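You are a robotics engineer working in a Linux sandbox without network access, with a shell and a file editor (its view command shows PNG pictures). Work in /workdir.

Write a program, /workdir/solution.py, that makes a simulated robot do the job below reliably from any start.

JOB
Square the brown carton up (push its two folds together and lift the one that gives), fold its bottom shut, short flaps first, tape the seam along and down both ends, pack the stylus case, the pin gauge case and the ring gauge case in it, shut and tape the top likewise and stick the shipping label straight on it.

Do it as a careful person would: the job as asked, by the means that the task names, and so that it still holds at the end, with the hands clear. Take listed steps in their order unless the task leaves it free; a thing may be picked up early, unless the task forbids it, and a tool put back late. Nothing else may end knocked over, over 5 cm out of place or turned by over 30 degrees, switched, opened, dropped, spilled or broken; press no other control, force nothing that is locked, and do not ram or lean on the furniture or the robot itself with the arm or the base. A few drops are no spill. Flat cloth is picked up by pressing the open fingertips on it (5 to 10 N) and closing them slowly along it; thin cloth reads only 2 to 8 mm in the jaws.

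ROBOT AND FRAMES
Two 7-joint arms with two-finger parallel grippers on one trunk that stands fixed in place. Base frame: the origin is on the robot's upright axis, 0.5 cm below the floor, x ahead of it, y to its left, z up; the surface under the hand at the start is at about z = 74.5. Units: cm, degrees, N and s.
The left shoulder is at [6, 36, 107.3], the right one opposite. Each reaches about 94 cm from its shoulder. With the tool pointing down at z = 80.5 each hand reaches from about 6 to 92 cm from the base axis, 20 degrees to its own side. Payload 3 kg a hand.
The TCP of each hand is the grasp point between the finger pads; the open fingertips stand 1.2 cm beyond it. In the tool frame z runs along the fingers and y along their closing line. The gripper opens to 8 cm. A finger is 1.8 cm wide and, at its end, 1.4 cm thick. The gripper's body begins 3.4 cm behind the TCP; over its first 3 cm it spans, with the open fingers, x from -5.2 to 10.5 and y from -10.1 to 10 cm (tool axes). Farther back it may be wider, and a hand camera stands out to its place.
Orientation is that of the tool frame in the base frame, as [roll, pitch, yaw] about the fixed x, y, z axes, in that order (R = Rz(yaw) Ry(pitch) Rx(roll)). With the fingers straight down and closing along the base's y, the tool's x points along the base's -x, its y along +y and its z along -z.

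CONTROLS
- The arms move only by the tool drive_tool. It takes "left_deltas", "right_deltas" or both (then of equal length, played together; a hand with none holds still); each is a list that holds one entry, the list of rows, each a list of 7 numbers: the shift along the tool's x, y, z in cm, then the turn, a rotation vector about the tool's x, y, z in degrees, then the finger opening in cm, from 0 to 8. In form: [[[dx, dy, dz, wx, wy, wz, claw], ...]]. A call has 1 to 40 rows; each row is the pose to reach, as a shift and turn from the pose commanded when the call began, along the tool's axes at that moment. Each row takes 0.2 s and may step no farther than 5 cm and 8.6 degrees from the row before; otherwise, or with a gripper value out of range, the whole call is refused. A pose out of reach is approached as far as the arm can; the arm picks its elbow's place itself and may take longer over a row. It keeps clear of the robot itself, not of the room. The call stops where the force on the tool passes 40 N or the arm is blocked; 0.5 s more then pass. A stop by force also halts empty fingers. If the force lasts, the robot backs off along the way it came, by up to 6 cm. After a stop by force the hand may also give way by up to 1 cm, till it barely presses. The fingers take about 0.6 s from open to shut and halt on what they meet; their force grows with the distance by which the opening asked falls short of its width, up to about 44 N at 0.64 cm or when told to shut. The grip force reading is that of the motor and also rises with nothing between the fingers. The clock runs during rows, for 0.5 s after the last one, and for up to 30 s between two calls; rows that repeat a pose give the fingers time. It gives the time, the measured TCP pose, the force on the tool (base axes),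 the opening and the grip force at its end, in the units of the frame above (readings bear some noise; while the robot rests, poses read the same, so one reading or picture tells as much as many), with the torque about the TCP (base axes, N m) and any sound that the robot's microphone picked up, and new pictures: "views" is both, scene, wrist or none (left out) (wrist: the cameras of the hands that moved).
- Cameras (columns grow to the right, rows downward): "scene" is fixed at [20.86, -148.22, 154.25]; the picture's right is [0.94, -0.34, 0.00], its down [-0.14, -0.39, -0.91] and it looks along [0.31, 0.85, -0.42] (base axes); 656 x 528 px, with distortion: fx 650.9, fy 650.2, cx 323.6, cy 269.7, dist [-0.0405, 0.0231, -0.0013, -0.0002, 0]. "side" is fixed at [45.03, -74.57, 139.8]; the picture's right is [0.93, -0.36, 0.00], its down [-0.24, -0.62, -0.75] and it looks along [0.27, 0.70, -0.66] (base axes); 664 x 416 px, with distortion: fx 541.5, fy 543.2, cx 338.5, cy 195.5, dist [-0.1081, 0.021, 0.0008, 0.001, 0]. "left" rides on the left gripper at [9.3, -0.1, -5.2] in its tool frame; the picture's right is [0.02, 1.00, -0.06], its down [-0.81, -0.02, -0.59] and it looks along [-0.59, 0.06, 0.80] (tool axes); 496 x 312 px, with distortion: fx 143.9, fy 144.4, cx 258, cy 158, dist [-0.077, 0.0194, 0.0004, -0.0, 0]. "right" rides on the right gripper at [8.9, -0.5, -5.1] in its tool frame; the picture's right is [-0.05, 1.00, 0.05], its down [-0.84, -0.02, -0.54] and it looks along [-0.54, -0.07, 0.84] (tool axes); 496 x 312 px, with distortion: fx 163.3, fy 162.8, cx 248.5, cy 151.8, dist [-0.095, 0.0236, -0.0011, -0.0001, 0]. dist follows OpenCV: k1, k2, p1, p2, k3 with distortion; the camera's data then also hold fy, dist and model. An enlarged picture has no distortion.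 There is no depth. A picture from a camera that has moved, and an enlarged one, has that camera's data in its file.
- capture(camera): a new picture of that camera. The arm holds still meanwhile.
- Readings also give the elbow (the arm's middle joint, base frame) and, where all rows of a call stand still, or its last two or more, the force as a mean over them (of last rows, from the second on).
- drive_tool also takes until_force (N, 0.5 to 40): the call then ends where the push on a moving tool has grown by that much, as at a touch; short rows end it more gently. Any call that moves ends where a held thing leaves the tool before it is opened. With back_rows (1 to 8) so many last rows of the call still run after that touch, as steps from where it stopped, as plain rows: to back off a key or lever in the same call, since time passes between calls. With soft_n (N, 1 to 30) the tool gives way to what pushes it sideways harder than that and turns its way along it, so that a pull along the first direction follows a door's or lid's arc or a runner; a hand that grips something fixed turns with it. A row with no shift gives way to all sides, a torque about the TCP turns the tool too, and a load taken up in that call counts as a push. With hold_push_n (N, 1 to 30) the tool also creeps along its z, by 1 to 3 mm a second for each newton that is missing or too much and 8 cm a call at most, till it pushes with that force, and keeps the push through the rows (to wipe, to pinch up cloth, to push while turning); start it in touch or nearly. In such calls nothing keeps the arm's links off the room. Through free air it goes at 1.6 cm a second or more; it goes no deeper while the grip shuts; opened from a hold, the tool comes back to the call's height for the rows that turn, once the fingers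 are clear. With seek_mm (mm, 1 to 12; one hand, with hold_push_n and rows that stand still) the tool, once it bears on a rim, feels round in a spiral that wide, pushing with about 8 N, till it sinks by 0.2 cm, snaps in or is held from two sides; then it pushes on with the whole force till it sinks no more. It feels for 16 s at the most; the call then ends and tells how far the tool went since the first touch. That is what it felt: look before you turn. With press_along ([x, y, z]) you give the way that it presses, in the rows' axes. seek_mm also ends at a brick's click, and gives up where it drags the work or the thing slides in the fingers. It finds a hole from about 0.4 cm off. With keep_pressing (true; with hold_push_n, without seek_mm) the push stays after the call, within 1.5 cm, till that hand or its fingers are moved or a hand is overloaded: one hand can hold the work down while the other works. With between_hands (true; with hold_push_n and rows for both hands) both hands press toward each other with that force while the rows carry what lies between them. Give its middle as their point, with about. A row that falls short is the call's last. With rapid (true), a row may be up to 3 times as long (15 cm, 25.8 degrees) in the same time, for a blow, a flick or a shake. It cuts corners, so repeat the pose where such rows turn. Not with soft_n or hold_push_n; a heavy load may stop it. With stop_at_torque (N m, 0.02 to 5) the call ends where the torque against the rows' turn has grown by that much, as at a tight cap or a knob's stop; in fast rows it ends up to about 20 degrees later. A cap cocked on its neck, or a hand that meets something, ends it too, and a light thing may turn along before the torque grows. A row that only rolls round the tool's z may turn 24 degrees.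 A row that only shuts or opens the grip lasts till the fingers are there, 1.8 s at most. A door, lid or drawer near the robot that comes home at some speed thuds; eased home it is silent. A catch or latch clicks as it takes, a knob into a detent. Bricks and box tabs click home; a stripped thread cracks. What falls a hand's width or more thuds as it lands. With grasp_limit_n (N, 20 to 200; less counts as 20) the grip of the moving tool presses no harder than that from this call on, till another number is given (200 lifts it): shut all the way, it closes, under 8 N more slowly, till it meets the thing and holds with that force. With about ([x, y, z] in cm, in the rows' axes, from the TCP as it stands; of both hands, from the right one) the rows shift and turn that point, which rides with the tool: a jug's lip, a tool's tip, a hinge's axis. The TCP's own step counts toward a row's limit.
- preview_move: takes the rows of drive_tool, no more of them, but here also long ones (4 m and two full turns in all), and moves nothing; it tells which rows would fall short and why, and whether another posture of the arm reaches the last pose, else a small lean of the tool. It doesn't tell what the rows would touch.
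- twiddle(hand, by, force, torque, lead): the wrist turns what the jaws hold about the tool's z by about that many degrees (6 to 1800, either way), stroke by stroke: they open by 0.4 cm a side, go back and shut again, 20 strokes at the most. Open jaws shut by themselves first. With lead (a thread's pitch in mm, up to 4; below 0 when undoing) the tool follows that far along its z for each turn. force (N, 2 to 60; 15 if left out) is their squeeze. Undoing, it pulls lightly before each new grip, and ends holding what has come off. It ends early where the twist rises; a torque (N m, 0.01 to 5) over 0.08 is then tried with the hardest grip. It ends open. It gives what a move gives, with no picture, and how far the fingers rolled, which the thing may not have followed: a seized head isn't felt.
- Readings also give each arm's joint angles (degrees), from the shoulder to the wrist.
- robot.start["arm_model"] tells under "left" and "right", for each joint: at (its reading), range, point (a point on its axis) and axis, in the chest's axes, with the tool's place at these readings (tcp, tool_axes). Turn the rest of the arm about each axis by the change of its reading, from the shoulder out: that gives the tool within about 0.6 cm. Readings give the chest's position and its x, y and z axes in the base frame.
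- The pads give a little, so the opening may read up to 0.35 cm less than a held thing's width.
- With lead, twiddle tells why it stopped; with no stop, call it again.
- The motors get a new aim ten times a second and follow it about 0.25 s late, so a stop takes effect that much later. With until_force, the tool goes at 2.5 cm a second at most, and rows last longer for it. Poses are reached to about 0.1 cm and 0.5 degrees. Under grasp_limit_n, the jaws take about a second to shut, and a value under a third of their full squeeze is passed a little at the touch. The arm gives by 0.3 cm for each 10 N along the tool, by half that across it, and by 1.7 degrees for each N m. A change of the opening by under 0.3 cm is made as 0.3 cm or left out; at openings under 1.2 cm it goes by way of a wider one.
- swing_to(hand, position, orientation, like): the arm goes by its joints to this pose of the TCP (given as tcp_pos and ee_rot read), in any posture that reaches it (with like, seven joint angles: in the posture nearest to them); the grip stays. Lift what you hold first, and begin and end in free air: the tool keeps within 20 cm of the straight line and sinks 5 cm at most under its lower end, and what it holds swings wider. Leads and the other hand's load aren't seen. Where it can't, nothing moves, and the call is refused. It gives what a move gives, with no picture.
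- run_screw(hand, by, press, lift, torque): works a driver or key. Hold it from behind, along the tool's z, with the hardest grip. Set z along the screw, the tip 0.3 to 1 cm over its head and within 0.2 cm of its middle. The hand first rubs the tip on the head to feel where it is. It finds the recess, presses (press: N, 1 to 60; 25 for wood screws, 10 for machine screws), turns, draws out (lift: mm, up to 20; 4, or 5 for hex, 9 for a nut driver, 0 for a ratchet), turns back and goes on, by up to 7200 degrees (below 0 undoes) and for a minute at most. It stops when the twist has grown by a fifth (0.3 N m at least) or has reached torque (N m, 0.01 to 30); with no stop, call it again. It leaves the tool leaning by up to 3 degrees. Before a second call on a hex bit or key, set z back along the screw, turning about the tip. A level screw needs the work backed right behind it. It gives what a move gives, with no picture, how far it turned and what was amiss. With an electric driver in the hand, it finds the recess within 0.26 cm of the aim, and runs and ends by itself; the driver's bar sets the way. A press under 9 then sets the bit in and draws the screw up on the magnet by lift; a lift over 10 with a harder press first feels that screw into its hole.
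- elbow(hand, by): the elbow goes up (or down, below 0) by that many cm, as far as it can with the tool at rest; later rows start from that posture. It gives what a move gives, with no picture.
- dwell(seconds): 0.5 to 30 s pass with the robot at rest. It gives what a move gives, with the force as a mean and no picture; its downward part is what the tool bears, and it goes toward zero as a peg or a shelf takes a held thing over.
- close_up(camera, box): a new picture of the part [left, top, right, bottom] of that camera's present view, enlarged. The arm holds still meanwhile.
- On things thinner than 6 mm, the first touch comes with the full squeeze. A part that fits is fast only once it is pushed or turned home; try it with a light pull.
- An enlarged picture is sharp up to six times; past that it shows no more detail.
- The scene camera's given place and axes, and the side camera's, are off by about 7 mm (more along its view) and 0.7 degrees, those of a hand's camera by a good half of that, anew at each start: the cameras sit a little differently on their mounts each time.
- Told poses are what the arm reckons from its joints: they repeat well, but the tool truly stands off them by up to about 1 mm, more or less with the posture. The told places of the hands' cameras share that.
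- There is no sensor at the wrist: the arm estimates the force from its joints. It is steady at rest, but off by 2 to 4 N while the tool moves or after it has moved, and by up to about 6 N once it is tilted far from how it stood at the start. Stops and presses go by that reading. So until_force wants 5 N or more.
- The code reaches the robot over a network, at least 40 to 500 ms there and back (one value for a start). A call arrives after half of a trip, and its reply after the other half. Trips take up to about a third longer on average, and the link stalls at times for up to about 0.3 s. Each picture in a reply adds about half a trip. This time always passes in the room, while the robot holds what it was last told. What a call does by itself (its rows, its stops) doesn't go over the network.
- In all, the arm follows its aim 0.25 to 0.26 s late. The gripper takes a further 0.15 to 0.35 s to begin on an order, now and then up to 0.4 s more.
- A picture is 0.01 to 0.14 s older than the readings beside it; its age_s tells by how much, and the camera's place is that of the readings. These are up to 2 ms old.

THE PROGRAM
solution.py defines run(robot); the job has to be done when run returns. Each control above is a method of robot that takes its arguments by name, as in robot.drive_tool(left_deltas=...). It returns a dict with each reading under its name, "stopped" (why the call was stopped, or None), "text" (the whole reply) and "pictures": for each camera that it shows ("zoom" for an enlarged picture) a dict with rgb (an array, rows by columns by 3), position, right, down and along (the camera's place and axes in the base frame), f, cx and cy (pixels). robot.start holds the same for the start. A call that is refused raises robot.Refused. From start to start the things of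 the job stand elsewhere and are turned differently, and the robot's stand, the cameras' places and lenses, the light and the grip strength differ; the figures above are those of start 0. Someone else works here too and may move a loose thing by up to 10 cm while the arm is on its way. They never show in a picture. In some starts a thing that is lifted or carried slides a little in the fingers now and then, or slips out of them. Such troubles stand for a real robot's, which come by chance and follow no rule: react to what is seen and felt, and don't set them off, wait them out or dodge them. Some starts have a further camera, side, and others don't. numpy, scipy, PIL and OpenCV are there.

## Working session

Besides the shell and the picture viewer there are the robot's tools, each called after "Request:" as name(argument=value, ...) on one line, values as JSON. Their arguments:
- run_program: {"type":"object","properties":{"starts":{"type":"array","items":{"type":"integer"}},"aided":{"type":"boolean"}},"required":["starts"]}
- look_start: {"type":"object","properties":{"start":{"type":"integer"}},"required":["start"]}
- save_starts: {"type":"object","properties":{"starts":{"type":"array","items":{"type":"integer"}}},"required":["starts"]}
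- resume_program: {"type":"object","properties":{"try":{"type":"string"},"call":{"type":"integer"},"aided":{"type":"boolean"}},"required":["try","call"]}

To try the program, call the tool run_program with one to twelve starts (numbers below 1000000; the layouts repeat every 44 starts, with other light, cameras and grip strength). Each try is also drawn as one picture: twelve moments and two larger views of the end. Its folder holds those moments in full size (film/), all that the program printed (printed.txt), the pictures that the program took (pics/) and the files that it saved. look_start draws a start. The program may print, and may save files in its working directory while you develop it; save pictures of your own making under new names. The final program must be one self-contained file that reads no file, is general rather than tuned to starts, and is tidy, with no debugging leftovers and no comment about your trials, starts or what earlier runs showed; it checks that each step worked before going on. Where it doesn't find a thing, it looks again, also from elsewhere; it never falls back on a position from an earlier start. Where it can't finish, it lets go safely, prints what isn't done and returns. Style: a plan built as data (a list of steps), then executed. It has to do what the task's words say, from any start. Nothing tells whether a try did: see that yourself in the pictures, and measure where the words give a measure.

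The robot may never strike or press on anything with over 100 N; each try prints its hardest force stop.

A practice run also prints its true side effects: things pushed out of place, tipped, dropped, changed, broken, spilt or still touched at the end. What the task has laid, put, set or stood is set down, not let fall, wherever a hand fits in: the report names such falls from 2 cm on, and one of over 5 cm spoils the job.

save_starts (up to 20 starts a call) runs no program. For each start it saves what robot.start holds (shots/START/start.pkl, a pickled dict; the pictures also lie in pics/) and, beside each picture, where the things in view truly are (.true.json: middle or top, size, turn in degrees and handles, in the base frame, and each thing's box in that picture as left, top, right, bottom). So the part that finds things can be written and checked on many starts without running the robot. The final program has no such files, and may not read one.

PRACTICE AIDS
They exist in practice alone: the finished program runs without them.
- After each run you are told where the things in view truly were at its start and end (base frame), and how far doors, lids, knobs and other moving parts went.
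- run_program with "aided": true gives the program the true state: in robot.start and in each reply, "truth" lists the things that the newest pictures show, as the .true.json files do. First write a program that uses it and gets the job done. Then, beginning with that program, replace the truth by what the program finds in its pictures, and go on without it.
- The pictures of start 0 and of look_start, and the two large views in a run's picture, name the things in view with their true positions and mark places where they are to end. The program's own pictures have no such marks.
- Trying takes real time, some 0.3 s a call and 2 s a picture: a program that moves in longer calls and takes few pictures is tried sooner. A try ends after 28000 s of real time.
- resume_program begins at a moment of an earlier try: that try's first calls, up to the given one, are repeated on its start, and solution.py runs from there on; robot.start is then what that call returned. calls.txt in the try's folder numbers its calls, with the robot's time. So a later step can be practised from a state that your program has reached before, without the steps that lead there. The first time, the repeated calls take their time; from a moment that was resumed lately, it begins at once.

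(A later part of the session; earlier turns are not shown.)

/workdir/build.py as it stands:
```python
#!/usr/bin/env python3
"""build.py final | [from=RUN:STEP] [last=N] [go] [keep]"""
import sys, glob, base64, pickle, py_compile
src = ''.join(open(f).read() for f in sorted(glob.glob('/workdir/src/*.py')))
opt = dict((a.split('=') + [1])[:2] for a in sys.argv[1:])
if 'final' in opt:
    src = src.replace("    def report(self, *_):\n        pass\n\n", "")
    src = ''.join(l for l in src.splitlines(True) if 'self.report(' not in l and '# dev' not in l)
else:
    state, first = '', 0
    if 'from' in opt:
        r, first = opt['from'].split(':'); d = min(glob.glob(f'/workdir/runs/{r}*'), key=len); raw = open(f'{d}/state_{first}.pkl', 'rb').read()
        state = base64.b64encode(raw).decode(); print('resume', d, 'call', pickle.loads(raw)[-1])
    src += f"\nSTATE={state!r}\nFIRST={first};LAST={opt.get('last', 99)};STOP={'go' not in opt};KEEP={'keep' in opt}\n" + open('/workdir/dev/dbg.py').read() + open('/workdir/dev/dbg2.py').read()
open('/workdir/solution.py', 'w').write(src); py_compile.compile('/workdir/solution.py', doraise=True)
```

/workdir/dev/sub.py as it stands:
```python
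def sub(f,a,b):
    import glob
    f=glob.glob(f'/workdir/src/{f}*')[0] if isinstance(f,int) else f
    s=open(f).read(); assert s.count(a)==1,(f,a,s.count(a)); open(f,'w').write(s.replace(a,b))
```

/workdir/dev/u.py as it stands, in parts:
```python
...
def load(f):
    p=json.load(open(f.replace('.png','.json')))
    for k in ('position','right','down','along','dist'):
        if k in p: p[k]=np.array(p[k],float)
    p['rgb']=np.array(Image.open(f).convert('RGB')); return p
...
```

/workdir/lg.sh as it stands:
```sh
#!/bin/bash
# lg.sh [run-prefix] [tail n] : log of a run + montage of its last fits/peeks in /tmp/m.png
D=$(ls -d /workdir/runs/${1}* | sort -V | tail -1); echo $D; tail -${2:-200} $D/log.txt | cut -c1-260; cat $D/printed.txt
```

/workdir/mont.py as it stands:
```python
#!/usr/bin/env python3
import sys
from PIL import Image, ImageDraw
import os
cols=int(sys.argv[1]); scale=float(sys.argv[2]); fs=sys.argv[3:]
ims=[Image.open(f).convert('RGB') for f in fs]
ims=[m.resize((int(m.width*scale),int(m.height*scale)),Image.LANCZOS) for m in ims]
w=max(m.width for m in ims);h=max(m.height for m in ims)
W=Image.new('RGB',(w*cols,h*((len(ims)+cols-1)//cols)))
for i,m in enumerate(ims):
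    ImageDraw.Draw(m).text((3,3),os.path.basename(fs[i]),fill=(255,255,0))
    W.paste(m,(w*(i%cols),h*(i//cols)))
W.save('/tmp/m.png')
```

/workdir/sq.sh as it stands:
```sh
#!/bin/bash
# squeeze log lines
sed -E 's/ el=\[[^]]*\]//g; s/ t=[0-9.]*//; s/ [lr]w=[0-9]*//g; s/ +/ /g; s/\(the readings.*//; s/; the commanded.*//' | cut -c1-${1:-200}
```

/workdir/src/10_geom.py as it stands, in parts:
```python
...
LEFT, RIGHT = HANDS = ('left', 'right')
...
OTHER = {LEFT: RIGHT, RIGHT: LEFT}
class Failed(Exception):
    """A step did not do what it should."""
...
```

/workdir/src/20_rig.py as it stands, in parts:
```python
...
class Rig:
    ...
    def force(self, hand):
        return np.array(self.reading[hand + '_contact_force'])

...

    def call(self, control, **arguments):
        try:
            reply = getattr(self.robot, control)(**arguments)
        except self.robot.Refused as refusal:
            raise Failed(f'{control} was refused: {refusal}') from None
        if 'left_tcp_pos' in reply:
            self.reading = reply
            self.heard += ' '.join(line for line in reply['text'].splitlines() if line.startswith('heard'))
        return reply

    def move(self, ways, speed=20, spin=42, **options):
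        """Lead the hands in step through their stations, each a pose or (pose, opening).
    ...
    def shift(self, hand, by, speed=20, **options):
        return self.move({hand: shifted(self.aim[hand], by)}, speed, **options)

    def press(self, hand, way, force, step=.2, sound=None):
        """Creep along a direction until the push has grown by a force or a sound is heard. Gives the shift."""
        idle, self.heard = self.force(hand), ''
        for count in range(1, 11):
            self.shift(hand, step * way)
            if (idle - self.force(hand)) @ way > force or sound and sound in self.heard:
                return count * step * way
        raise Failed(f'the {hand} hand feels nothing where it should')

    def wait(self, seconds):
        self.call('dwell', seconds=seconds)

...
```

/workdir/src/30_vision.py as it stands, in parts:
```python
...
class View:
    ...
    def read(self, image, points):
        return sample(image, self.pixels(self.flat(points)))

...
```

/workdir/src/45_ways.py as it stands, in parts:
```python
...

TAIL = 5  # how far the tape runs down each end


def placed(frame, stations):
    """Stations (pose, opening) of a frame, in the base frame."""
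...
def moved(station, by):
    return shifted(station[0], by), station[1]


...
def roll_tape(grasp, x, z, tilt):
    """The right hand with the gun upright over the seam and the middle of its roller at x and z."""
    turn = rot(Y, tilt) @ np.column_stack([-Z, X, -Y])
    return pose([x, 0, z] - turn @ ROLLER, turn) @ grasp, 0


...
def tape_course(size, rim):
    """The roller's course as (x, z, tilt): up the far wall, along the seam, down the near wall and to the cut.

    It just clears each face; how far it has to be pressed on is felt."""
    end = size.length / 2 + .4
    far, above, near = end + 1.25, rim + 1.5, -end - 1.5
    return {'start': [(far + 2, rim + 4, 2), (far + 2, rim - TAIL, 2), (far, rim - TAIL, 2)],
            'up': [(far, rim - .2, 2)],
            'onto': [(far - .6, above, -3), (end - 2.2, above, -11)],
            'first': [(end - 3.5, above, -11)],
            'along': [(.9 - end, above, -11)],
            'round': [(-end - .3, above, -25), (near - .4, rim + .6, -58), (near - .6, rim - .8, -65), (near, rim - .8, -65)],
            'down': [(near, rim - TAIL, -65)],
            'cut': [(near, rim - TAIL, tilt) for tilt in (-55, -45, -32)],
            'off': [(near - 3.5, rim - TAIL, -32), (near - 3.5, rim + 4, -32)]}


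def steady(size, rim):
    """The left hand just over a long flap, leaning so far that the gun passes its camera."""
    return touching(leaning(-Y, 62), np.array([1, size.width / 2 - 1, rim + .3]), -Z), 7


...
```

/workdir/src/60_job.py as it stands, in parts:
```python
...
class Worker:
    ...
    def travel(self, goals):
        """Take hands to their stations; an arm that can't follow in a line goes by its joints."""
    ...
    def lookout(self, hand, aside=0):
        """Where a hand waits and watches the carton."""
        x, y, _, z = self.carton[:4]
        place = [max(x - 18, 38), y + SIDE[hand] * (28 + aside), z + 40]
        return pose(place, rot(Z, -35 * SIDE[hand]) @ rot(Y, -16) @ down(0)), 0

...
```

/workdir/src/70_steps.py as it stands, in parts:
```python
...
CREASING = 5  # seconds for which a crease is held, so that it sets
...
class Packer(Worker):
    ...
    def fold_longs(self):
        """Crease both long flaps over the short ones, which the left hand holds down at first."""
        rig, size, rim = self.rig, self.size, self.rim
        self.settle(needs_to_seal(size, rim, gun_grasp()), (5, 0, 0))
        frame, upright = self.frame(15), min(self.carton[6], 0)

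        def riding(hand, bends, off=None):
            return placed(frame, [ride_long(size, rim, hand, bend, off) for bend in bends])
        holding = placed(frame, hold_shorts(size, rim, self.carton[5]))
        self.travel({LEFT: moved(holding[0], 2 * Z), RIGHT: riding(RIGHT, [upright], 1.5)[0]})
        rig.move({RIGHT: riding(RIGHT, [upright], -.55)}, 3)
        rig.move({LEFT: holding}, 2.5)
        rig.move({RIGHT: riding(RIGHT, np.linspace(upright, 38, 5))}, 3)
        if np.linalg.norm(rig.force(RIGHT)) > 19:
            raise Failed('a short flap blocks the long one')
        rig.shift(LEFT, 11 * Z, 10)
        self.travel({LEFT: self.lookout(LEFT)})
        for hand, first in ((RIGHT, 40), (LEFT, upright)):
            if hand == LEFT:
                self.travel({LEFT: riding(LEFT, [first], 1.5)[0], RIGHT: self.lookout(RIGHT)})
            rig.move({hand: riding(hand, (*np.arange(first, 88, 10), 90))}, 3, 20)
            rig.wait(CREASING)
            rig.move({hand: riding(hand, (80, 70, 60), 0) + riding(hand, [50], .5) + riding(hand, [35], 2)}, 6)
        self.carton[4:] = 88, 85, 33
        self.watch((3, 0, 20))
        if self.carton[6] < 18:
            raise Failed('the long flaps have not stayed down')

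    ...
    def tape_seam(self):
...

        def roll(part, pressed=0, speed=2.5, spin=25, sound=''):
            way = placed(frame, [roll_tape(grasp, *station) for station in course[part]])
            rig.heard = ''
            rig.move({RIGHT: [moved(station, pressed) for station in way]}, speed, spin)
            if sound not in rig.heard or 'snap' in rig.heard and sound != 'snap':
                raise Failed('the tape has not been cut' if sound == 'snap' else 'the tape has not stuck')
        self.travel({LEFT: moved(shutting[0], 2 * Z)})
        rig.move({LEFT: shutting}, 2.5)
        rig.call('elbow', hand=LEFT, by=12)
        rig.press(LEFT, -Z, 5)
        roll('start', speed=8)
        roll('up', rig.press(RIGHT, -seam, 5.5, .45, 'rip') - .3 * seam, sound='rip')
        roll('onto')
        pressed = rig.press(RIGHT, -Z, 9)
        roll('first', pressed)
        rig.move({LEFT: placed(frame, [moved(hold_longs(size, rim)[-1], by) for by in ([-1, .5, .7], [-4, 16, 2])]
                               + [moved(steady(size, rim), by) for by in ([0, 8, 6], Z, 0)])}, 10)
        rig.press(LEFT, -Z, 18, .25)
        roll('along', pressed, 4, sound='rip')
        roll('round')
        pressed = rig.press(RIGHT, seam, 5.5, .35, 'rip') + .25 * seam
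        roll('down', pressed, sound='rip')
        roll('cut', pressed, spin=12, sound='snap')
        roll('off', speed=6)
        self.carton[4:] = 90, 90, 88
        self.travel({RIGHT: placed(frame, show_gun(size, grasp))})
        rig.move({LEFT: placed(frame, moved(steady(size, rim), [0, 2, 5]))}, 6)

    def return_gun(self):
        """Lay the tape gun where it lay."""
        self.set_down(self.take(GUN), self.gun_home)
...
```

```bash
cd /workdir && ./lg.sh 113 70 | ./sq.sh 200
```

```text
/workdir/runs/113_start26
== 16 fold the long top flaps (call 301)
 spot 2.74 58.00 -12.00 6.00 
#302 r:[43.8 -8.1 92.8] e=0.21 F=[ 0 1 -2] g=4.0 l:[ 38.1 29.6 113.1] e=0.18 F=[ 0 0 -2] g=0.0 
#303 r:[43.7 -8.1 88.8] e=0.25 F=[ 1 -0 1] g=4.0 
#304 r:[43.7 -8.1 88.8] e=0.24 F=[ 0 -0 0] g=0.3 
#305 r:[56.6 -3.8 89.2] e=0.30 F=[-0 1 -4] g=0.3 
#306 r:[57 -4 88.8] e=0.25 F=[1 1 0] g=0.3 
#307 r:[57 -4 88.7] e=0.28 F=[ 0 -0 0] g=4.0 
#308 r:[57 -4 93.7] e=0.29 F=[-0 -0 -2] g=4.0 
#309 l:[ 40.2 16.1 113.1] e=0.24 F=[ 0 -0 -1] g=0.0 r:[ 39.9 -39.7 113.3] e=0.34 F=[-0 -0 -2] g=0.0 
#310 swing right [ -5. -47. -6. 154. 8. 62. -48.]
 carton 0.75 57.83 -11.57 5.98 73.18 90.28 55.00 -1.77 
 spot 0.31 57.83 -11.57 5.98 
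#313 l:[57.2 -8.4 89.8] e=0.05 F=[ 2 1 -1] g=8.0 r:[ 58.8 -19.7 92.4] e=0.09 F=[-3 1 -1] g=8.0 
#314 r:[ 58.7 -19.7 90.7] e=0.36 F=[-4 0 9] g=8.0 
#315 l:[57.5 -8.4 82.7] e=0.18 F=[1 1 4] g=5.2 
#316 l:[57.5 -8.4 82.4] e=0.17 F=[1 1 5] g=5.2 
#317 r:[ 58.2 -14.4 89.2] e=0.31 F=[-3 3 5] g=8.0 
#318 l:[57.5 -8.3 93.3] e=0.04 F=[ 2 2 -1] g=5.1 
#319 l:[ 39.9 16.6 113.1] e=0.19 F=[ 1 0 -0] g=0.0 
#320 r:[ 57.9 -11.2 83.5] e=0.37 F=[ 0 -2 8] g=8.0 
#322 r:[ 58.2 -15 91.7] e=0.04 F=[-2 -1 -2] g=8.0 
#323 l:[57 -3.4 92.3] e=0.07 F=[ 1 1 -2] g=8.0 r:[ 39.8 -39.5 113.2] e=0.07 F=[-1 1 -1] g=0.0 
#324 l:[58 -9.3 90 ] e=7.34 F=[2 2 1] g=8.0 stopped in row 21 (left hand): the force on the tool passed its limit at 46 N 
#325 l:[58.1 -9.8 89.8] e=7.03 F=[2 1 1] g=8.0 stopped in row 3 (left hand): the force on the tool passed its limit at 49 N 
!! Jolt('stopped in row 3 (left hand): the force on the tool passed its limit at 49 N 
```

View /workdir/runs/113_start26/film.png

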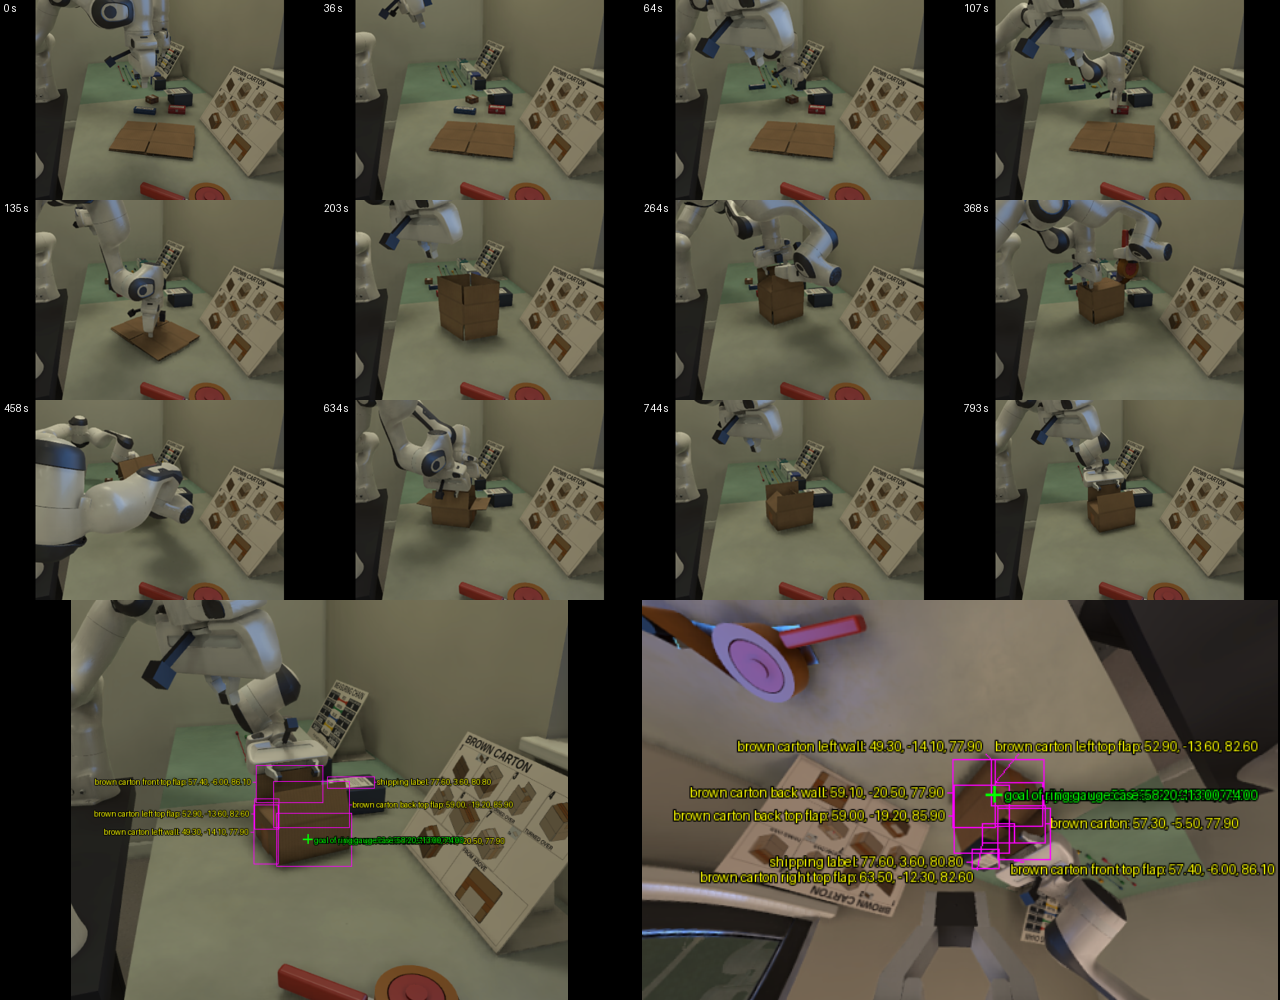

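```bash
cd /workdir; ls runs/113_start26 runs/113_start26/film | head -60; cat dev/dbg.py dev/dbg2.py | head -150
```

```text
runs/113_start26:
calls.txt
film
film.png
fit_311_carton.jpg
fit_312_carton.jpg
log.txt
pics
printed.txt
rep_312_carton.pkl
solution.py
state_16.pkl

runs/113_start26/film:
00_0s.png
01_36s.png
02_64s.png
03_107s.png
04_135s.png
05_203s.png
06_264s.png
07_368s.png
08_458s.png
09_634s.png
10_744s.png
11_793s.png


# ================= development layer
import pickle, base64, traceback, time
np.set_printoptions(precision=2, suppress=True, linewidth=200)
def log(*a):
    with open('log.txt', 'a') as f: print(*a, file=f)
DBG = {'n': 0, 'truth': {}, 'fresh': {}, 'views': []}
_call, _drive, _look = Rig.call, Rig.drive, Rig.look
def call(self, control, **kw):
    DBG['n'] += 1
    r = _call(self, control, **kw)
    if r.get('truth'):
        DBG['fresh'] = {t['name']: t for t in r['truth']}; DBG['truth'].update(DBG['fresh'])
    if control == 'swing_to': log(f"#{DBG['n']} t={r['t']} swing", kw['hand'], np.array(r[kw['hand'] + '_joint angles']).round())
    return r
def drive(self, paths, options):
    try: return _drive(self, paths, options)
    finally:
        r = self.reading; msg = f"#{DBG['n']} t={r['t']}"
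        for h, p in paths.items():
            e = apart(p[-1][0], self.tool(h))
            msg += f" {h[0]}:{self.tool(h)[:3,3].round(1)} e={e[0]:.2f} F={self.force(h).round()} g={self.opening(h):.1f}"
            q = np.array(r[h + '_joint angles'])
            if min((q - [-166, -99, -166, 6, -165, -33, -209]).min(), ([166, 99, 166, 174, 165, 179, 119] - q).min()) < 6: msg += f" q={q.round()}"
            if r[h + '_elbow'][1] * SIDE[h] < 16: msg += f" el={np.round(r[h + '_elbow'])}"
        skip = ('stops so far', 't:', 'left_', 'right_', 'chest', 'truth')
        extra = ' | '.join(l for l in r['text'].split('\n') if l and not l.startswith(skip) and 'joints allow' not in l)
        log(' '.join(msg.replace('. ', ' ').replace('.]', ']').split()), angles(), 'TOUCH' if 'as was asked' in extra else extra[:220])
def angles():
    return ' '.join(f"{''.join(w[0] for w in n[13:].split()[:2])}={t['now']:.0f}" for n, t in sorted(DBG['fresh'].items()) if 'now' in t and n.startswith('brown') and abs(t['now']) > 1.6 and n[13:] not in ('back wall',) and not (abs(t['now'] - 90) < 1.2 and ('wall' in n or 'bottom' in n))) + place()
def place():
    t = DBG['fresh'].get('brown carton inside')
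    if not t: return ''
    now = np.r_[t.get('centre', t.get('top')), t['yaw']]
    if abs(now - DBG.get('place', 0)).max() < .25: return ''
    DBG['place'] = now
    return ' @' + ','.join(f'{v:g}' for v in now)
def look(self, hand, at=None):
    v = _look(self, hand, at); v.n = DBG['n']
    DBG['views'].append((DBG['n'], hand, v.picture, v.tool, self.opening(hand), dict(DBG['fresh'])))
    return v
Rig.call, Rig.drive, Rig.look = call, drive, look
from PIL import Image
def report(self, what, score, values, shape, views):
    t = DBG['fresh'].get(what) or DBG['fresh'].get('red ' + what) or (what == 'carton' and self.state == 'standing' and DBG['fresh'].get('brown carton inside'))
    log(f'   {what} {score:.2f}', ' '.join(f'{v:.2f}' for v in values), *(['| true', t.get('centre', t.get('top')), t['yaw']] if t else []), angles() if what == 'carton' else '')
    if views: pickle.dump((what, self.state, self.size and tuple(self.size), self.rim, self.carton, values, [(v.picture, v.tool, v.clear > .5, {k: x for k, x in v.eye.items() if k != 'last'}) for v in views], dict(DBG['truth'])), open(f'rep_{views[-1].n:03d}_{what.split()[0]}.pkl', 'wb'))
    for v in views:
        im = v.picture['rgb'].copy(); bodies = shape(values); c = np.concatenate(bodies)
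        a, b, s, n = outline(bodies, v)
        for p in v.pixels(v.flat(c[a] + s * (c[b] - c[a]))):
            if abs(p).max() < 5000: cv2.circle(im, tuple(int(round(x)) for x in p), 1, (0, 255, 0), -1)
        Image.fromarray(im).save(f"fit_{v.n:03d}_{what.split()[0]}.jpg")
Worker.report = report
def dump(packer, k):
    rig = packer.rig; state = dict(packer.__dict__); del state['rig']
    eyes = {h: {a: b for a, b in e.items() if a != 'last'} for h, e in rig.eyes.items()}
    if state['bench']: state['bench'] = state['bench'].__dict__
    state['held'] = {h: tuple(l) for h, l in state['held'].items()}
    if state['size']: state['size'] = tuple(state['size'])
    pickle.dump((state, rig.aim, rig.claw, eyes, DBG['n']), open(f'state_{k}.pkl', 'wb'))
_init = Packer.__init__
def init(self, robot):
    _init(self, robot)
    if STATE:
        state, self.rig.aim, self.rig.claw, self.rig.eyes, DBG['n'] = pickle.loads(base64.b64decode(STATE))
        self.__dict__.update(state)
        for h in HANDS:
            if apart(self.rig.aim[h], self.rig.tool(h))[0] > 1.2: self.rig.aim[h], self.rig.claw[h] = self.rig.tool(h), round(self.rig.opening(h), 1)
        if 'homes' in state:
            six = lambda v: np.r_[v, 0][:6]
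            self.gun_home = six(self.homes[GUN]) if GUN in self.homes else None; self.held = {h: (*l, six(self.homes[l[0]])) for h, l in self.held.items()}; del self.homes
            if self.bench: self.bench['things'] = {n: six(v) for n, v in self.bench['things'].items()}
        self.held = {h: Load(*l) for h, l in self.held.items()}
        if self.size: self.size = Size(*self.size)
        if self.bench: b = Bench.__new__(Bench); b.__dict__ = self.bench; self.bench = b
Packer.__init__ = init
def peek(rig, p, r, cam='scene'):
    pic = DBG.get(cam) or DBG.setdefault(cam, rig.call('capture', camera=cam)['pictures'][cam])
    d = np.asarray(p) - pic['position']; z = d @ pic['along']; c = np.array([d @ pic['right'], d @ pic['down']]) / z * pic['f'] + [pic['cx'], pic['cy']]
    size = np.array(pic['rgb'].shape[1::-1]); half = size * min(pic['f'] * r / z / size[1], .5); c = np.clip(c, half, size - half)
    rig.call('close_up', camera=cam, box=[int(x) for x in np.r_[c - half, c + half]])
def wrapped(k, step):
    def action(packer, *a):
        if DBG.get('step') != k: dump(packer, k)
        DBG['step'] = k
        log(f"== {k} {step.what} (call {DBG['n']})")
        try: return step.action(packer, *a)
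        except Exception as e:
            log('!!', repr(e)[:300] if isinstance(e, Failed) else traceback.format_exc()[-900:], [f'{f.name}:{f.lineno}' for f in traceback.extract_tb(e.__traceback__)][1:5])
            if packer.carton is not None: peek(packer.rig, packer.carton[[0, 1, 3]] + 10 * Z, 28)
            if STOP: raise KeyboardInterrupt
            raise
    return step._replace(action=action)
PLAN = [wrapped(k, s) for k, s in enumerate(PLAN)][FIRST:LAST]
_run = run
def run(robot):
    packers = []
    def keep(self, robot): init(self, robot); packers.append(self)
    Packer.__init__ = keep
    try:
        _run(robot); dump(packers[0], DBG.get('step', 98) + 1); log(f"== end (call {DBG['n']})")
    except KeyboardInterrupt: pass
    except Exception: log('!! crash', traceback.format_exc()[-600:])
    if KEEP: pickle.dump(DBG, open('data.pkl', 'wb'))
```

```bash
cd /workdir
python3 - <<'E'
exec(open('dev/sub.py').read())
sub(70,'''        rig.move({RIGHT: riding(RIGHT, np.linspace(upright, 38, 5))}, 3)
        if np.linalg.norm(rig.force(RIGHT)) > 19:
            raise Failed('a short flap blocks the long one')
        rig.shift(LEFT, 11 * Z, 10)
        self.travel({LEFT: self.lookout(LEFT)})
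        for hand, first in ((RIGHT, 40), (LEFT, upright)):
            if hand == LEFT:
                self.travel({LEFT: riding(LEFT, [first], 1.5)[0], RIGHT: self.lookout(RIGHT)})
            rig.move({hand: riding(hand, (*np.arange(first, 88, 10), 90))}, 3, 20)
            rig.wait(CREASING)
            rig.move({hand: riding(hand, (80, 70, 60), 0) + riding(hand, [50], .5) + riding(hand, [35], 2)}, 6)
''','''        for hand, leaving in ((RIGHT, moved(holding[-1], 11 * Z)), (LEFT, riding(RIGHT, [35], 2))):
            if hand == LEFT:
                self.travel({LEFT: riding(LEFT, [upright], 1.5)[0]})
            rig.move({hand: riding(hand, np.linspace(upright, 38, 5))}, 3)
            if np.linalg.norm(rig.force(hand)) > 19:
                raise Failed('a short flap blocks the long one')
            rig.move({OTHER[hand]: leaving}, 10)
            self.travel({OTHER[hand]: self.lookout(OTHER[hand])})
            rig.move({hand: riding(hand, range(40, 91, 10))}, 3, 20)
            rig.wait(CREASING)
            rig.move({hand: riding(hand, (80, 70, 60, 50), 0)}, 6)
        rig.move({LEFT: riding(LEFT, [35], 2)}, 10)
''')
sub(70,'''"""Crease both long flaps over the short ones, which the left hand holds down at first."""''','''"""Crease both long flaps. Each would jam on the short ones if the other hand didn't keep those down at first."""''')
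E
./build.py from=110_start26:16
```

```text
resume /workdir/runs/110_start26 call 301
```

Request:
resume_program(try="110_start26", call=301)

```text
start 26: the program ran to its end; ended at 868 s after 57 calls; force stops 0; side effects: parcel back top is still touched; parcel front top is still touched; parcel gun is still touched; picture: runs/114_start26/film.png
truly, at the start (base frame, cm): brown carton middle [49.2, -24.6, 73.4], turned -29.0 degrees; stylus case middle [58.0, -3.1, 74.6], turned 149.0 degrees; brown carton inside top [47.3, -28.0, 81.0], turned -29.0 degrees; pin gauge case middle [74.2, -7.5, 74.8], turned -27.0 degrees; ring gauge case middle [65.8, 9.9, 74.9], turned -70.0 degrees; shipping label middle [77.6, 3.6, 80.8], turned -94.0 degrees; brown carton left bottom flap middle [44.0, -30.7, 74.1], turned to 0.0 degrees (shut 90.0, open 0.0); label feeder middle [80.2, 3.5, 77.0], turned -94.0 degrees; brown carton front bottom flap middle [45.1, -31.8, 73.4], turned to 0.0 degrees (shut 90.0, open 0.0); brown carton back bottom flap middle [58.0, -39.0, 74.3], turned to 0.0 degrees (shut 90.0, open 0.0); brown carton left wall middle [47.9, -23.9, 74.1], turned to 2.0 degrees (shut 90.0, open 0.0); brown carton right bottom flap middle [59.5, -39.4, 73.7], turned to -0.0 degrees (shut 90.0, open 0.0); brown carton back wall middle [62.0, -31.8, 74.3], turned to 178.0 degrees (shut 90.0, open 0.0); brown carton left top flap middle [51.7, -17.0, 74.1], turned to 0.0 degrees (shut 90.0, open 0.0); brown carton front top flap middle [53.2, -17.4, 73.4], turned to 0.0 degrees (shut 90.0, open 0.0); brown carton back top flap middle [66.1, -24.6, 74.3], turned to 0.0 degrees (shut 90.0, open 0.0)
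truly, at the end (base frame, cm): brown carton middle [57.0, -3.7, 77.9], turned 4.0 degrees; stylus case middle [64.1, -11.9, 75.3], turned -93.0 degrees; pin gauge case middle [52.8, -10.7, 75.5], turned 94.0 degrees; ring gauge case middle [59.2, -9.7, 75.6], turned -1.0 degrees; shipping label middle [77.6, 3.6, 80.8], turned -94.0 degrees; brown carton left top flap middle [52.3, -11.6, 82.0], turned to 90.0 degrees (shut 90.0, open 0.0); brown carton left wall middle [48.6, -11.9, 77.9], turned to 89.8 degrees (shut 90.0, open 0.0); red tape gun middle [72.8, -10.1, 96.1], turned -43.0 degrees; brown carton back top flap middle [57.9, -15.0, 82.4], turned to 90.3 degrees (shut 90.0, open 0.0); brown carton front top flap middle [57.3, -7.5, 82.4], turned to 90.3 degrees (shut 90.0, open 0.0); brown carton back wall middle [58.2, -18.8, 77.9], turned to 90.2 degrees (shut 90.0, open 0.0); brown carton right top flap middle [62.9, -10.9, 82.0], turned to 90.0 degrees (shut 90.0, open 0.0); brown carton back bottom flap middle [57.9, -15.0, 73.4], turned to 90.0 degrees (shut 90.0, open 0.0); brown carton right bottom flap middle [62.9, -10.9, 73.8], turned to 89.7 degrees (shut 90.0, open 0.0); brown carton right wall middle [66.6, -10.6, 77.9], turned to 89.8 degrees (shut 90.0, open 0.0); label feeder middle [80.2, 3.5, 77.0], turned -94.0 degrees
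truly, parts that move: brown carton left bottom flap turns from 90 (shut) to 0 (open) degrees: 0 at the start, 0 to 0 on the way, 0 at the end; brown carton front bottom flap turns from 90 (shut) to 0 (open) degrees: 0 at the start, 0 to 0 on the way, 0 at the end; brown carton back bottom flap turns from 90 (shut) to 0 (open) degrees: 0 at the start, 0 to 90 on the way, 90 at the end; brown carton left wall turns from 90 (shut) to 0 (open) degrees: 2 at the start, 2 to 89.8 on the way, 89.8 at the end; brown carton right bottom flap turns from 90 (shut) to 0 (open) degrees: -0 at the start, -0 to 89.7 on the way, 89.7 at the end; brown carton back wall turns from 90 (shut) to 0 (open) degrees: 178 at the start, 90.2 to 178 on the way, 90.2 at the end; brown carton left top flap turns from 90 (shut) to 0 (open) degrees: 0 at the start, 0 to 100.9 on the way, 90 at the end; brown carton front top flap turns from 90 (shut) to 0 (open) degrees: 0 at the start, -5.3 to 90.3 on the way, 90.3 at the end
```

```bash
cd /workdir && ./lg.sh 114 110 | ./sq.sh 160
```

```text
/workdir/runs/114_start26
== 16 fold the long top flaps (call 301)
 spot 2.74 58.00 -12.00 6.00 
#302 r:[43.8 -8 92.8] e=0.22 F=[ 0 1 -2] g=4.0 l:[ 38.1 29.6 113.1] e=0.20 F=[ 0 0 -2] g=0.0 
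#303 r:[43.8 -8.1 88.8] e=0.20 F=[-0 0 1] g=4.0 
#304 r:[43.8 -8 88.8] e=0.25 F=[-0 -1 1] g=0.3 
#305 r:[56.6 -3.8 89.3] e=0.26 F=[-0 1 -3] g=0.3 
#306 r:[57.1 -4.1 88.8] e=0.17 F=[-1 1 -1] g=0.3 
#307 r:[56.9 -4 88.7] e=0.34 F=[-0 1 -1] g=4.0 
#308 r:[56.9 -4 93.7] e=0.35 F=[-1 -1 -2] g=4.0 
#309 l:[ 40.1 16.2 113.1] e=0.22 F=[ 0 -1 -2] g=0.0 r:[ 40 -40.1 113.1] e=0.08 F=[-1 0 -1] g=0.0 
#310 swing right [ -5. -47. -6. 154. 8. 62. -48.]
 carton 0.75 57.83 -11.58 6.05 73.18 90.52 55.00 -1.77 
 spot 0.31 57.83 -11.58 6.05 
#313 l:[57.2 -8.4 89.7] e=0.08 F=[ 0 0 -0] g=8.0 r:[ 58.7 -19.8 92.5] e=0.09 F=[-3 -0 -1] g=8.0 
#314 r:[ 58.6 -19.7 90.7] e=0.35 F=[-5 -1 10] g=8.0 
#315 l:[57.5 -8.4 82.8] e=0.21 F=[1 1 5] g=5.1 
#316 l:[57.5 -8.4 82.5] e=0.23 F=[2 1 4] g=5.0 
#317 r:[ 58.1 -14.4 89.2] e=0.33 F=[-5 2 4] g=8.0 
#318 l:[57.4 -8.4 93.2] e=0.04 F=[ 2 1 -2] g=5.0 
#319 l:[ 39.9 16.5 113.1] e=0.17 F=[ 1 0 -1] g=0.0 
#320 r:[ 57.9 -11.1 83.5] e=0.34 F=[-3 -2 7] g=8.0 
#322 r:[ 58 -13.4 88.4] e=0.08 F=[-3 2 -1] g=8.0 
#323 l:[57 -3.4 92.4] e=0.09 F=[ 1 2 -2] g=8.0 
#324 l:[57.6 -8.7 89.3] e=0.38 F=[ 3 -1 5] g=8.0 
#325 r:[ 58.2 -14.9 91.7] e=0.11 F=[-3 1 -2] g=8.0 
#326 r:[ 39.8 -39.5 113.2] e=0.07 F=[-1 1 -1] g=0.0 
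#327 l:[ 57.9 -12.1 83.4] e=0.29 F=[-1 2 7] g=8.0 
#329 l:[57.7 -9.9 88.3] e=0.10 F=[ 1 1 -2] g=8.0 
#330 l:[57.4 -8.2 91.7] e=0.07 F=[ 1 2 -3] g=8.0 
#331 l:[ 39.9 16.4 113 ] e=0.18 F=[-0 -1 -1] g=0.0 
 carton 0.75 57.82 -11.66 5.94 73.18 90.20 85.00 29.23 
== 17 tape the top (call 333)
#334 r:[ 49.6 -63.4 90.6] e=0.22 F=[-2 -0 -2] g=8.0 
 tape gun 0.81 46.27 -60.13 314.12 73.18 1.01 0.00 
 tape gun 0.96 46.28 -60.16 314.29 73.18 1.01 0.00 
#337 r:[ 49.3 -63.2 79.7] e=0.22 F=[-1 -0 -1] g=6.0 
#338 r:[ 49.6 -63.6 75.7] e=0.25 F=[-1 0 -1] g=6.0 
#339 r:[ 49.6 -63.6 75.7] e=0.26 F=[-1 -0 -1] g=2.2 
#340 r:[ 49.5 -63.4 81.7] e=0.17 F=[-1 0 -6] g=2.2 
#341 r:[ 41.4 -63.5 89.8] e=0.18 F=[-1 0 -6] g=2.2 
#342 r:[ 62.7 -23 118.9] e=0.15 F=[-3 1 -6] g=2.2 
#343 l:[ 48.6 -12 120.7] e=0.09 F=[-0 0 -1] g=8.0 
 grasp 0.61 4.94 2.39 8.69 
#346 l:[ 50.7 -12 92.3] e=0.04 F=[ 0 -0 -1] g=8.0 
#347 l:[ 50.8 -12.5 84 ] e=0.26 F=[-1 1 4] g=1.4 
#348 l:[ 50.8 -12.5 83.8] e=0.51 F=[-2 2 10] g=1.4 
#350 l:[ 50.8 -12.5 83.8] e=0.70 F=[-1 2 12] g=1.4 
#351 l:[ 50.8 -12.6 83.8] e=0.89 F=[-2 4 15] g=1.4 
#352 r:[72.5 -9.6 95.7] e=0.06 F=[-1 2 -6] g=2.2 
#353 r:[72.1 -9.7 95.8] e=0.12 F=[-0 -0 -5] g=2.2 
#354 r:[71.7 -9.7 95.8] e=0.14 F=[ 2 1 -7] g=2.2 
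#355 r:[71.3 -9.8 95.8] e=0.26 F=[ 5 1 -5] g=2.2 heard: rip
#356 r:[ 71 -9.8 100.6] e=0.22 F=[ 4 0 -6] g=2.2 heard: snap, rip, rip
!! Failed('the tape has not stuck') ['tape_seam:1774', 'roll:1768']
```

```bash
cd /workdir && grep -l "heard" runs/{09,10,11}*/log.txt | while read f; do echo $f; grep -E "heard|== (6|7|16|17) " $f | sed -E 's/ t=[0-9.]+//; s/ e=[0-9.]+//; s/ g=[0-9.]+//' | cut -c1-110 | awk '/==/{n=0} {n++; if(n<=3)print}'; done | tail -70; ls runs/114_start26/pics; python3 - <<'E'
import pickle
s=pickle.load(open('/workdir/runs/110_start26/state_16.pkl','rb'))[0]
print(s['size'],s['rim'],s['carton'])
E
```

```text
runs/098_start1/log.txt
== 6 tape the bottom (call 125)
#142 r:[ 65.1 1.5 110.2] F=[-1 -1 3] bb=88 fb=87 rw=88 heard: rip
#145 r:[ 35.1 -4.9 104.5] F=[-2 0 2] bb=89 lw=88 rw=88 @55.8,-0.4,89,-170 heard: rip, snap
== 7 put the tape gun back (call 150)
== 16 tape the top (call 296)
#313 r:[ 63 -0.1 103.2] F=[-0 2 4] bt=90 ft=90 lt=90 rt=90 heard: rip
#314 l:[52.4 2.3 85.6] F=[-1 3 -1] bt=90 ft=90 lt=90 rt=90 heard: rip
== 17 put the tape gun back (call 321)
runs/099_start21/log.txt
== 6 x (call 119)
#128 r:[ 64 -1.1 104.7] F=[ 3 2 -2] bb=89 heard: rip
#129 r:[ 64 -1.2 107.7] F=[ 4 2 -4]  heard: rip
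runs/104_start23/log.txt
== 6 tape the bottom (call 146)
#178 r:[ 70.8 -3.9 104.4] F=[ 8 -2 -3]  heard: rip
#179 r:[ 70.4 -4.1 109.2] F=[ 8 -2 -4]  heard: rip, rip
runs/105_start23/log.txt
== 6 tape the bottom (call 146)
#176 r:[ 70.7 -4 104.4] F=[ 8 -4 -4]  heard: rip
#177 r:[ 70.5 -4.1 109.2] F=[ 9 -2 -2]  heard: rip
== 7 ret (call 204)
runs/108_start21/log.txt
#123 l:[ 69.3 20.4 103.9] F=[-2 -2 1] lb=64 rb=63 rw=88 heard: thud | stopped in row 9 (left hand): the held t
runs/108_start33/log.txt
== 6 tape the bottom (call 114)
#135 r:[ 73.9 -4.5 106.2] F=[ 5 2 -5]  heard: rip
#136 r:[ 73.6 -4.6 111 ] F=[ 6 0 -5]  heard: rip
== 7 put the tape gun back (call 159)
runs/109_start2/log.txt
== 6 x (call 120)
#125 r:[ 66.8 -1.5 106.1] F=[ 8 3 -5]  heard: rip
#126 r:[ 66.8 -1.5 107 ] F=[ 7 3 -4]  heard: rip
runs/110_start2/log.txt
== 6 fold the long bottom flaps (call 113)
== 7 tape the bottom (call 138)
#160 r:[ 74.4 -5.9 110.1] F=[ 8 4 -4]  heard: rip, rip
#161 r:[ 68 -7.5 112.4] F=[2 3 0]  heard: rip
runs/110_start21/log.txt
== 6 fold the long bottom flaps (call 135)
== 6 fold the long bottom flaps (call 160)
== 7 tape the bottom (call 179)
#205 r:[ 65 1.8 108.9] F=[ 4 1 -2]  heard: rip, rip
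#206 r:[ 60.2 1.9 111.1] F=[2 1 0]  heard: rip
runs/110_start26/log.txt
== 6 fold the long bottom flaps (call 117)
== 7 tape the bottom (call 143)
#166 r:[ 68.5 0.6 108.4] F=[ 4 1 -6]  heard: rip, rip
#171 r:[ 62.5 -1.4 110 ] F=[-2 -0 1]  heard: rip
== 16 fold the long top flaps (call 301)
== 16 fold the long top flaps (call 322)
== 16 fold the long top flaps (call 332)
runs/110_start39/log.txt
== 6 fold the long bottom flaps (call 108)
== 7 tape the bottom (call 134)
#161 r:[ 64.7 -1.3 107.5] F=[ 6 0 -7]  heard: rip, rip
#164 r:[ 60.3 -0.8 109.5] F=[3 1 2]  heard: rip
== 7 tape the bottom (call 182)
runs/112_start21/log.txt
#226 r:[ 56.8 -36 115.8] F=[-1 0 2] l:[ 46.7 18.3 106.8] e=15.90 F=[ 4 -1 -0] g=0.0  @51.9,1.7,90.5,1 heard: t
runs/114_start26/log.txt
== 16 fold the long top flaps (call 301)
== 17 tape the top (call 333)
#355 r:[71.3 -9.8 95.8] F=[ 5 1 -5]  heard: rip
#356 r:[ 71 -9.8 100.6] F=[ 4 0 -6]  heard: snap, rip, rip
351_right.json
351_right.png
361_left.json
361_left.png
362_right.json
362_right.png
384_left.json
384_left.png
385_right.json
385_right.png
387_right.json
387_right.png
388_zoom.json
388_zoom.png
397_left.json
397_left.png
398_zoom.json
398_zoom.png
410_scene.json
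410_scene.png
411_zoom.json
411_zoom.png
(np.float64(17.801195267970876), np.float64(14.901195267970841), np.float64(8.972564215034586)) 9.172564215034585 [51.76723343 -8.24824398 89.81725719 73.17900145 90.51923508 55.
 -1.77234844]
```

```bash
cd /workdir && sed -n '/== 7 tape/,/== 8/p' runs/110_start26/log.txt | sed -E 's/ t=[0-9.]+//; s/ e=[0-9.]+//' | cut -c1-130 | tail -32; sed -n '/== 16 tape/,/== 17/p' runs/098_start1/log.txt | sed -E 's/ t=[0-9.]+//; s/ e=[0-9.]+//' | cut -c1-130 | tail -12; grep -n "TAIL =" runs/098_start1/solution.py; ./mont.py 2 1 runs/114_start26/pics/411_zoom.png runs/114_start26/film/11*.png
```

```text
#156 l:[48.9 -6.2 98.1] F=[ 1 1 -0] g=8.0 bb=49 fb=44 lb=87 rb=87 
#157 l:[49 -6.6 91.4] F=[ 1 -1 7] g=4.0 bb=87 fb=86 
#158 l:[49 -6.6 91.1] F=[2 0 8] g=4.0  
#160 l:[49 -6.6 91.1] F=[ 2 -0 12] g=4.0  
#161 l:[49 -6.6 91.1] F=[ 1 0 15] g=4.0  
#162 r:[ 69.9 1.2 103.5] F=[-3 2 -6] g=2.2  
#163 r:[ 69.4 1.1 103.6] F=[-1 1 -6] g=2.2  
#164 r:[ 69.1 1 103.6] F=[ 0 1 -6] g=2.2  
#165 r:[ 68.7 0.8 103.6] F=[ 3 3 -5] g=2.2  
#166 r:[ 68.5 0.6 108.4] F=[ 4 1 -6] g=2.2  heard: rip, rip
#167 r:[ 62.5 -1.4 110.5] F=[-2 1 -6] g=2.2  
#168 r:[ 62.5 -1.4 110.3] F=[-3 0 -4] g=2.2  
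#169 r:[ 62.5 -1.4 110.1] F=[-3 0 -5] g=2.2  
#170 r:[ 62.5 -1.4 110 ] F=[-2 0 -5] g=2.2  
#171 r:[ 62.5 -1.4 110 ] F=[-2 -0 1] g=2.2  heard: rip
#172 r:[ 62.5 -1.4 110 ] F=[-2 -1 5] g=2.2  
#173 r:[ 61.4 -1.7 110 ] F=[-1 1 4] g=2.2  heard: rip
#174 l:[54.3 2.8 91.4] F=[-0 0 -0] g=7.0  
#175 l:[54.3 2.8 91.2] F=[-0 1 1] g=7.0  
#176 l:[54.3 2.7 91.2] F=[-0 1 6] g=7.0  
#177 l:[54.4 2.7 91.2] F=[-0 1 14] g=7.0  
#178 l:[54.4 2.7 91.2] F=[ 0 1 19] g=7.0  
#179 r:[ 48 -6.5 110 ] F=[ 0 -0 6] g=2.2  heard: rip, rip, rip, rip
#180 r:[ 31.6 -12.2 102.7] F=[-2 2 -5] g=2.2  
#181 r:[ 31 -12.4 100.3] F=[-4 0 -4] g=2.2  
#182 r:[ 31.3 -12.3 100.3] F=[-5 -1 -5] g=2.2  heard: rip
#183 r:[ 31.4 -12.3 96.1] F=[-7 -0 -4] g=2.2  heard: rip
#184 r:[ 39.6 -9.4 102.8] F=[-9 -1 -4] g=2.2  @55.9,-3.9,89.1,19 heard: snap
#185 r:[ 35.8 -10.8 111.8] F=[-2 2 -8] g=2.2  
#186 r:[ 63.2 -13.8 119.3] F=[-3 -0 -6] g=2.2  
#187 l:[53.6 4.7 96.4] F=[ 0 1 -3] g=7.0  
== 8 put the tape gun back (call 187)
#311 l:[46.3 -5.4 84.8] F=[ 1 -1 7] g=1.5 bt=88 ft=88 lt=90 rt=90 
#312 r:[71.8 2.6 96.4] F=[-1 1 -2] g=2.2 bt=88 ft=87 lt=90 rt=90 
#313 r:[ 63 -0.1 103.2] F=[-0 2 4] g=2.2 bt=90 ft=90 lt=90 rt=90 heard: rip
#314 l:[52.4 2.3 85.6] F=[-1 3 -1] g=7.0 bt=90 ft=90 lt=90 rt=90 heard: rip
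#315 l:[52.4 2.3 84.9] F=[-1 3 5] g=7.0 bt=90 ft=90 lt=90 rt=90 
#316 r:[34 -9.1 97.6] F=[-1 2 4] g=2.2 bt=90 ft=90 lt=90 rt=90 heard: rip, rip, snap
#317 r:[ 28.6 -10.9 89.4] F=[-5 1 -1] g=2.2 q=[ 36 6 -22 169 102 83 -59] bt=90 ft=90 lt=90 rt=90 
#318 r:[35.7 -8.6 95.4] F=[-7 1 0] g=2.2 bt=90 ft=90 lt=90 rt=90 
#319 r:[ 32.2 -9.7 104.6] F=[-3 0 -2] g=2.2 bt=90 ft=90 lt=90 rt=90 
#320 r:[ 61.1 -13.1 117.9] F=[-3 2 -3] g=2.2 bt=90 ft=90 lt=90 rt=90 
#321 l:[51.8 4.2 89.8] F=[ 0 3 -1] g=7.0 bt=90 ft=90 lt=90 rt=90 
== 17 put the tape gun back (call 321)
```

View /tmp/m.png

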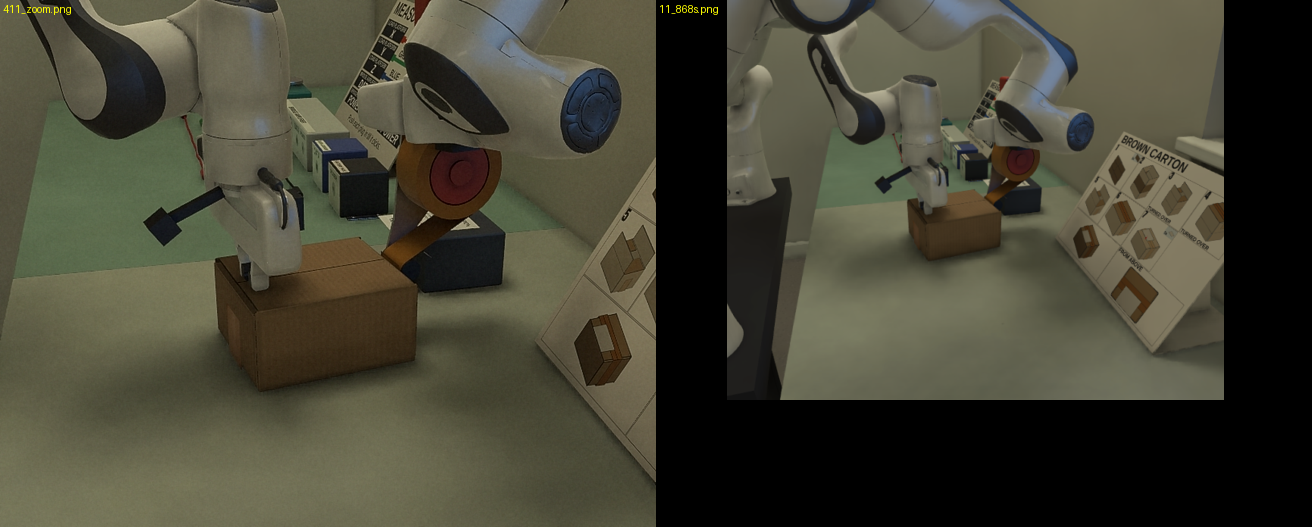

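```bash
cd /workdir && python3 - <<'E'
exec(open('dev/sub.py').read())
sub(45,'''TAIL = 5  # how far the tape runs down each end


''','')
sub(45,'''    far, above, near = end + 1.25, rim + 1.5, -end - 1.5
    return {'start': [(far + 2, rim + 4, 2), (far + 2, rim - TAIL, 2), (far, rim - TAIL, 2)],''','''    far, above, near, low = end + 1.25, rim + 1.5, -end - 1.5, rim - size.height / 2 + .25
    return {'start': [(far + 2, rim + 4, 2), (far + 2, low, 2), (far, low, 2)],''')
sub(45,'''            'down': [(near, rim - TAIL, -65)],
            'cut': [(near, rim - TAIL, tilt) for tilt in (-55, -45, -32)],
            'off': [(near - 3.5, rim - TAIL, -32), (near - 3.5, rim + 4, -32)]}''','''            'down': [(near, low, -65)],
            'cut': [(near, low, tilt) for tilt in (-55, -45, -32)],
            'off': [(near - 3.5, low, -32), (near - 3.5, rim + 4, -32)]}''')
sub(45,'up the far wall, along the seam, down the near wall and to the cut.','up half the far wall, along the seam, down half the near wall and to the cut.')
sub(70,'''        def roll(part, pressed=0, speed=2.5, spin=25, sound=''):
            way = placed(frame, [roll_tape(grasp, *station) for station in course[part]])
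            rig.heard = ''
            rig.move({RIGHT: [moved(station, pressed) for station in way]}, speed, spin)
            if sound not in rig.heard or 'snap' in rig.heard and sound != 'snap':
                raise Failed('the tape has not been cut' if sound == 'snap' else 'the tape has not stuck')
''','''        def roll(part, pressed=0, speed=2.5, spin=25):
            rig.move({RIGHT: [moved(placed(frame, roll_tape(grasp, *station)), pressed) for station in course[part]]}, speed, spin)
''')
sub(70,'''        roll('up', rig.press(RIGHT, -seam, 5.5, .45, 'rip') - .3 * seam, sound='rip')
''','''        roll('up', rig.press(RIGHT, -seam, 5.5, .45, 'rip') - .3 * seam)
        if 'rip' not in rig.sounds().rpartition('snap')[2]:
            raise Failed('the tape has not stuck')
''')
sub(70,'''        roll('along', pressed, 4, sound='rip')
        roll('round')
        pressed = rig.press(RIGHT, seam, 5.5, .35, 'rip') + .25 * seam
        roll('down', pressed, sound='rip')
        roll('cut', pressed, spin=12, sound='snap')
        roll('off', speed=6)
''','''        roll('along', pressed, 4)
        roll('round')
        unrolling = rig.sounds()
        pressed = rig.press(RIGHT, seam, 5.5, .35, 'rip') + .25 * seam
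        roll('down', pressed)
        roll('cut', pressed, spin=12)
        cutting = rig.sounds()
        roll('off', speed=6)
''')
sub(70,'''        rig.move({LEFT: placed(frame, moved(steady(size, rim), [0, 2, 5]))}, 6)
''','''        rig.move({LEFT: placed(frame, moved(steady(size, rim), [0, 2, 5]))}, 6)
        if unrolling.count('rip') < 3 or 'snap' in unrolling or 'rip' not in cutting.rpartition('snap')[0]:
            raise Failed('the tape has not run from end to end')
''')
sub(20,'''        idle, self.heard = self.force(hand), ''
''','''        idle, known = self.force(hand), len(self.heard)
''')
sub(20,'sound and sound in self.heard:','sound and sound in self.heard[known:]:')
sub(20,'''    def call(self, control, **arguments):''','''    def sounds(self):
        """What has been heard since this was last asked."""
        heard, self.heard = self.heard, ''
        return heard

    def call(self, control, **arguments):''')
sub(70,'''        roll('start', speed=8)
''','''        roll('start', speed=8)
        rig.sounds()
''')
E
./build.py from=114_start26:17
```

```text
resume /workdir/runs/114_start26 call 333
```

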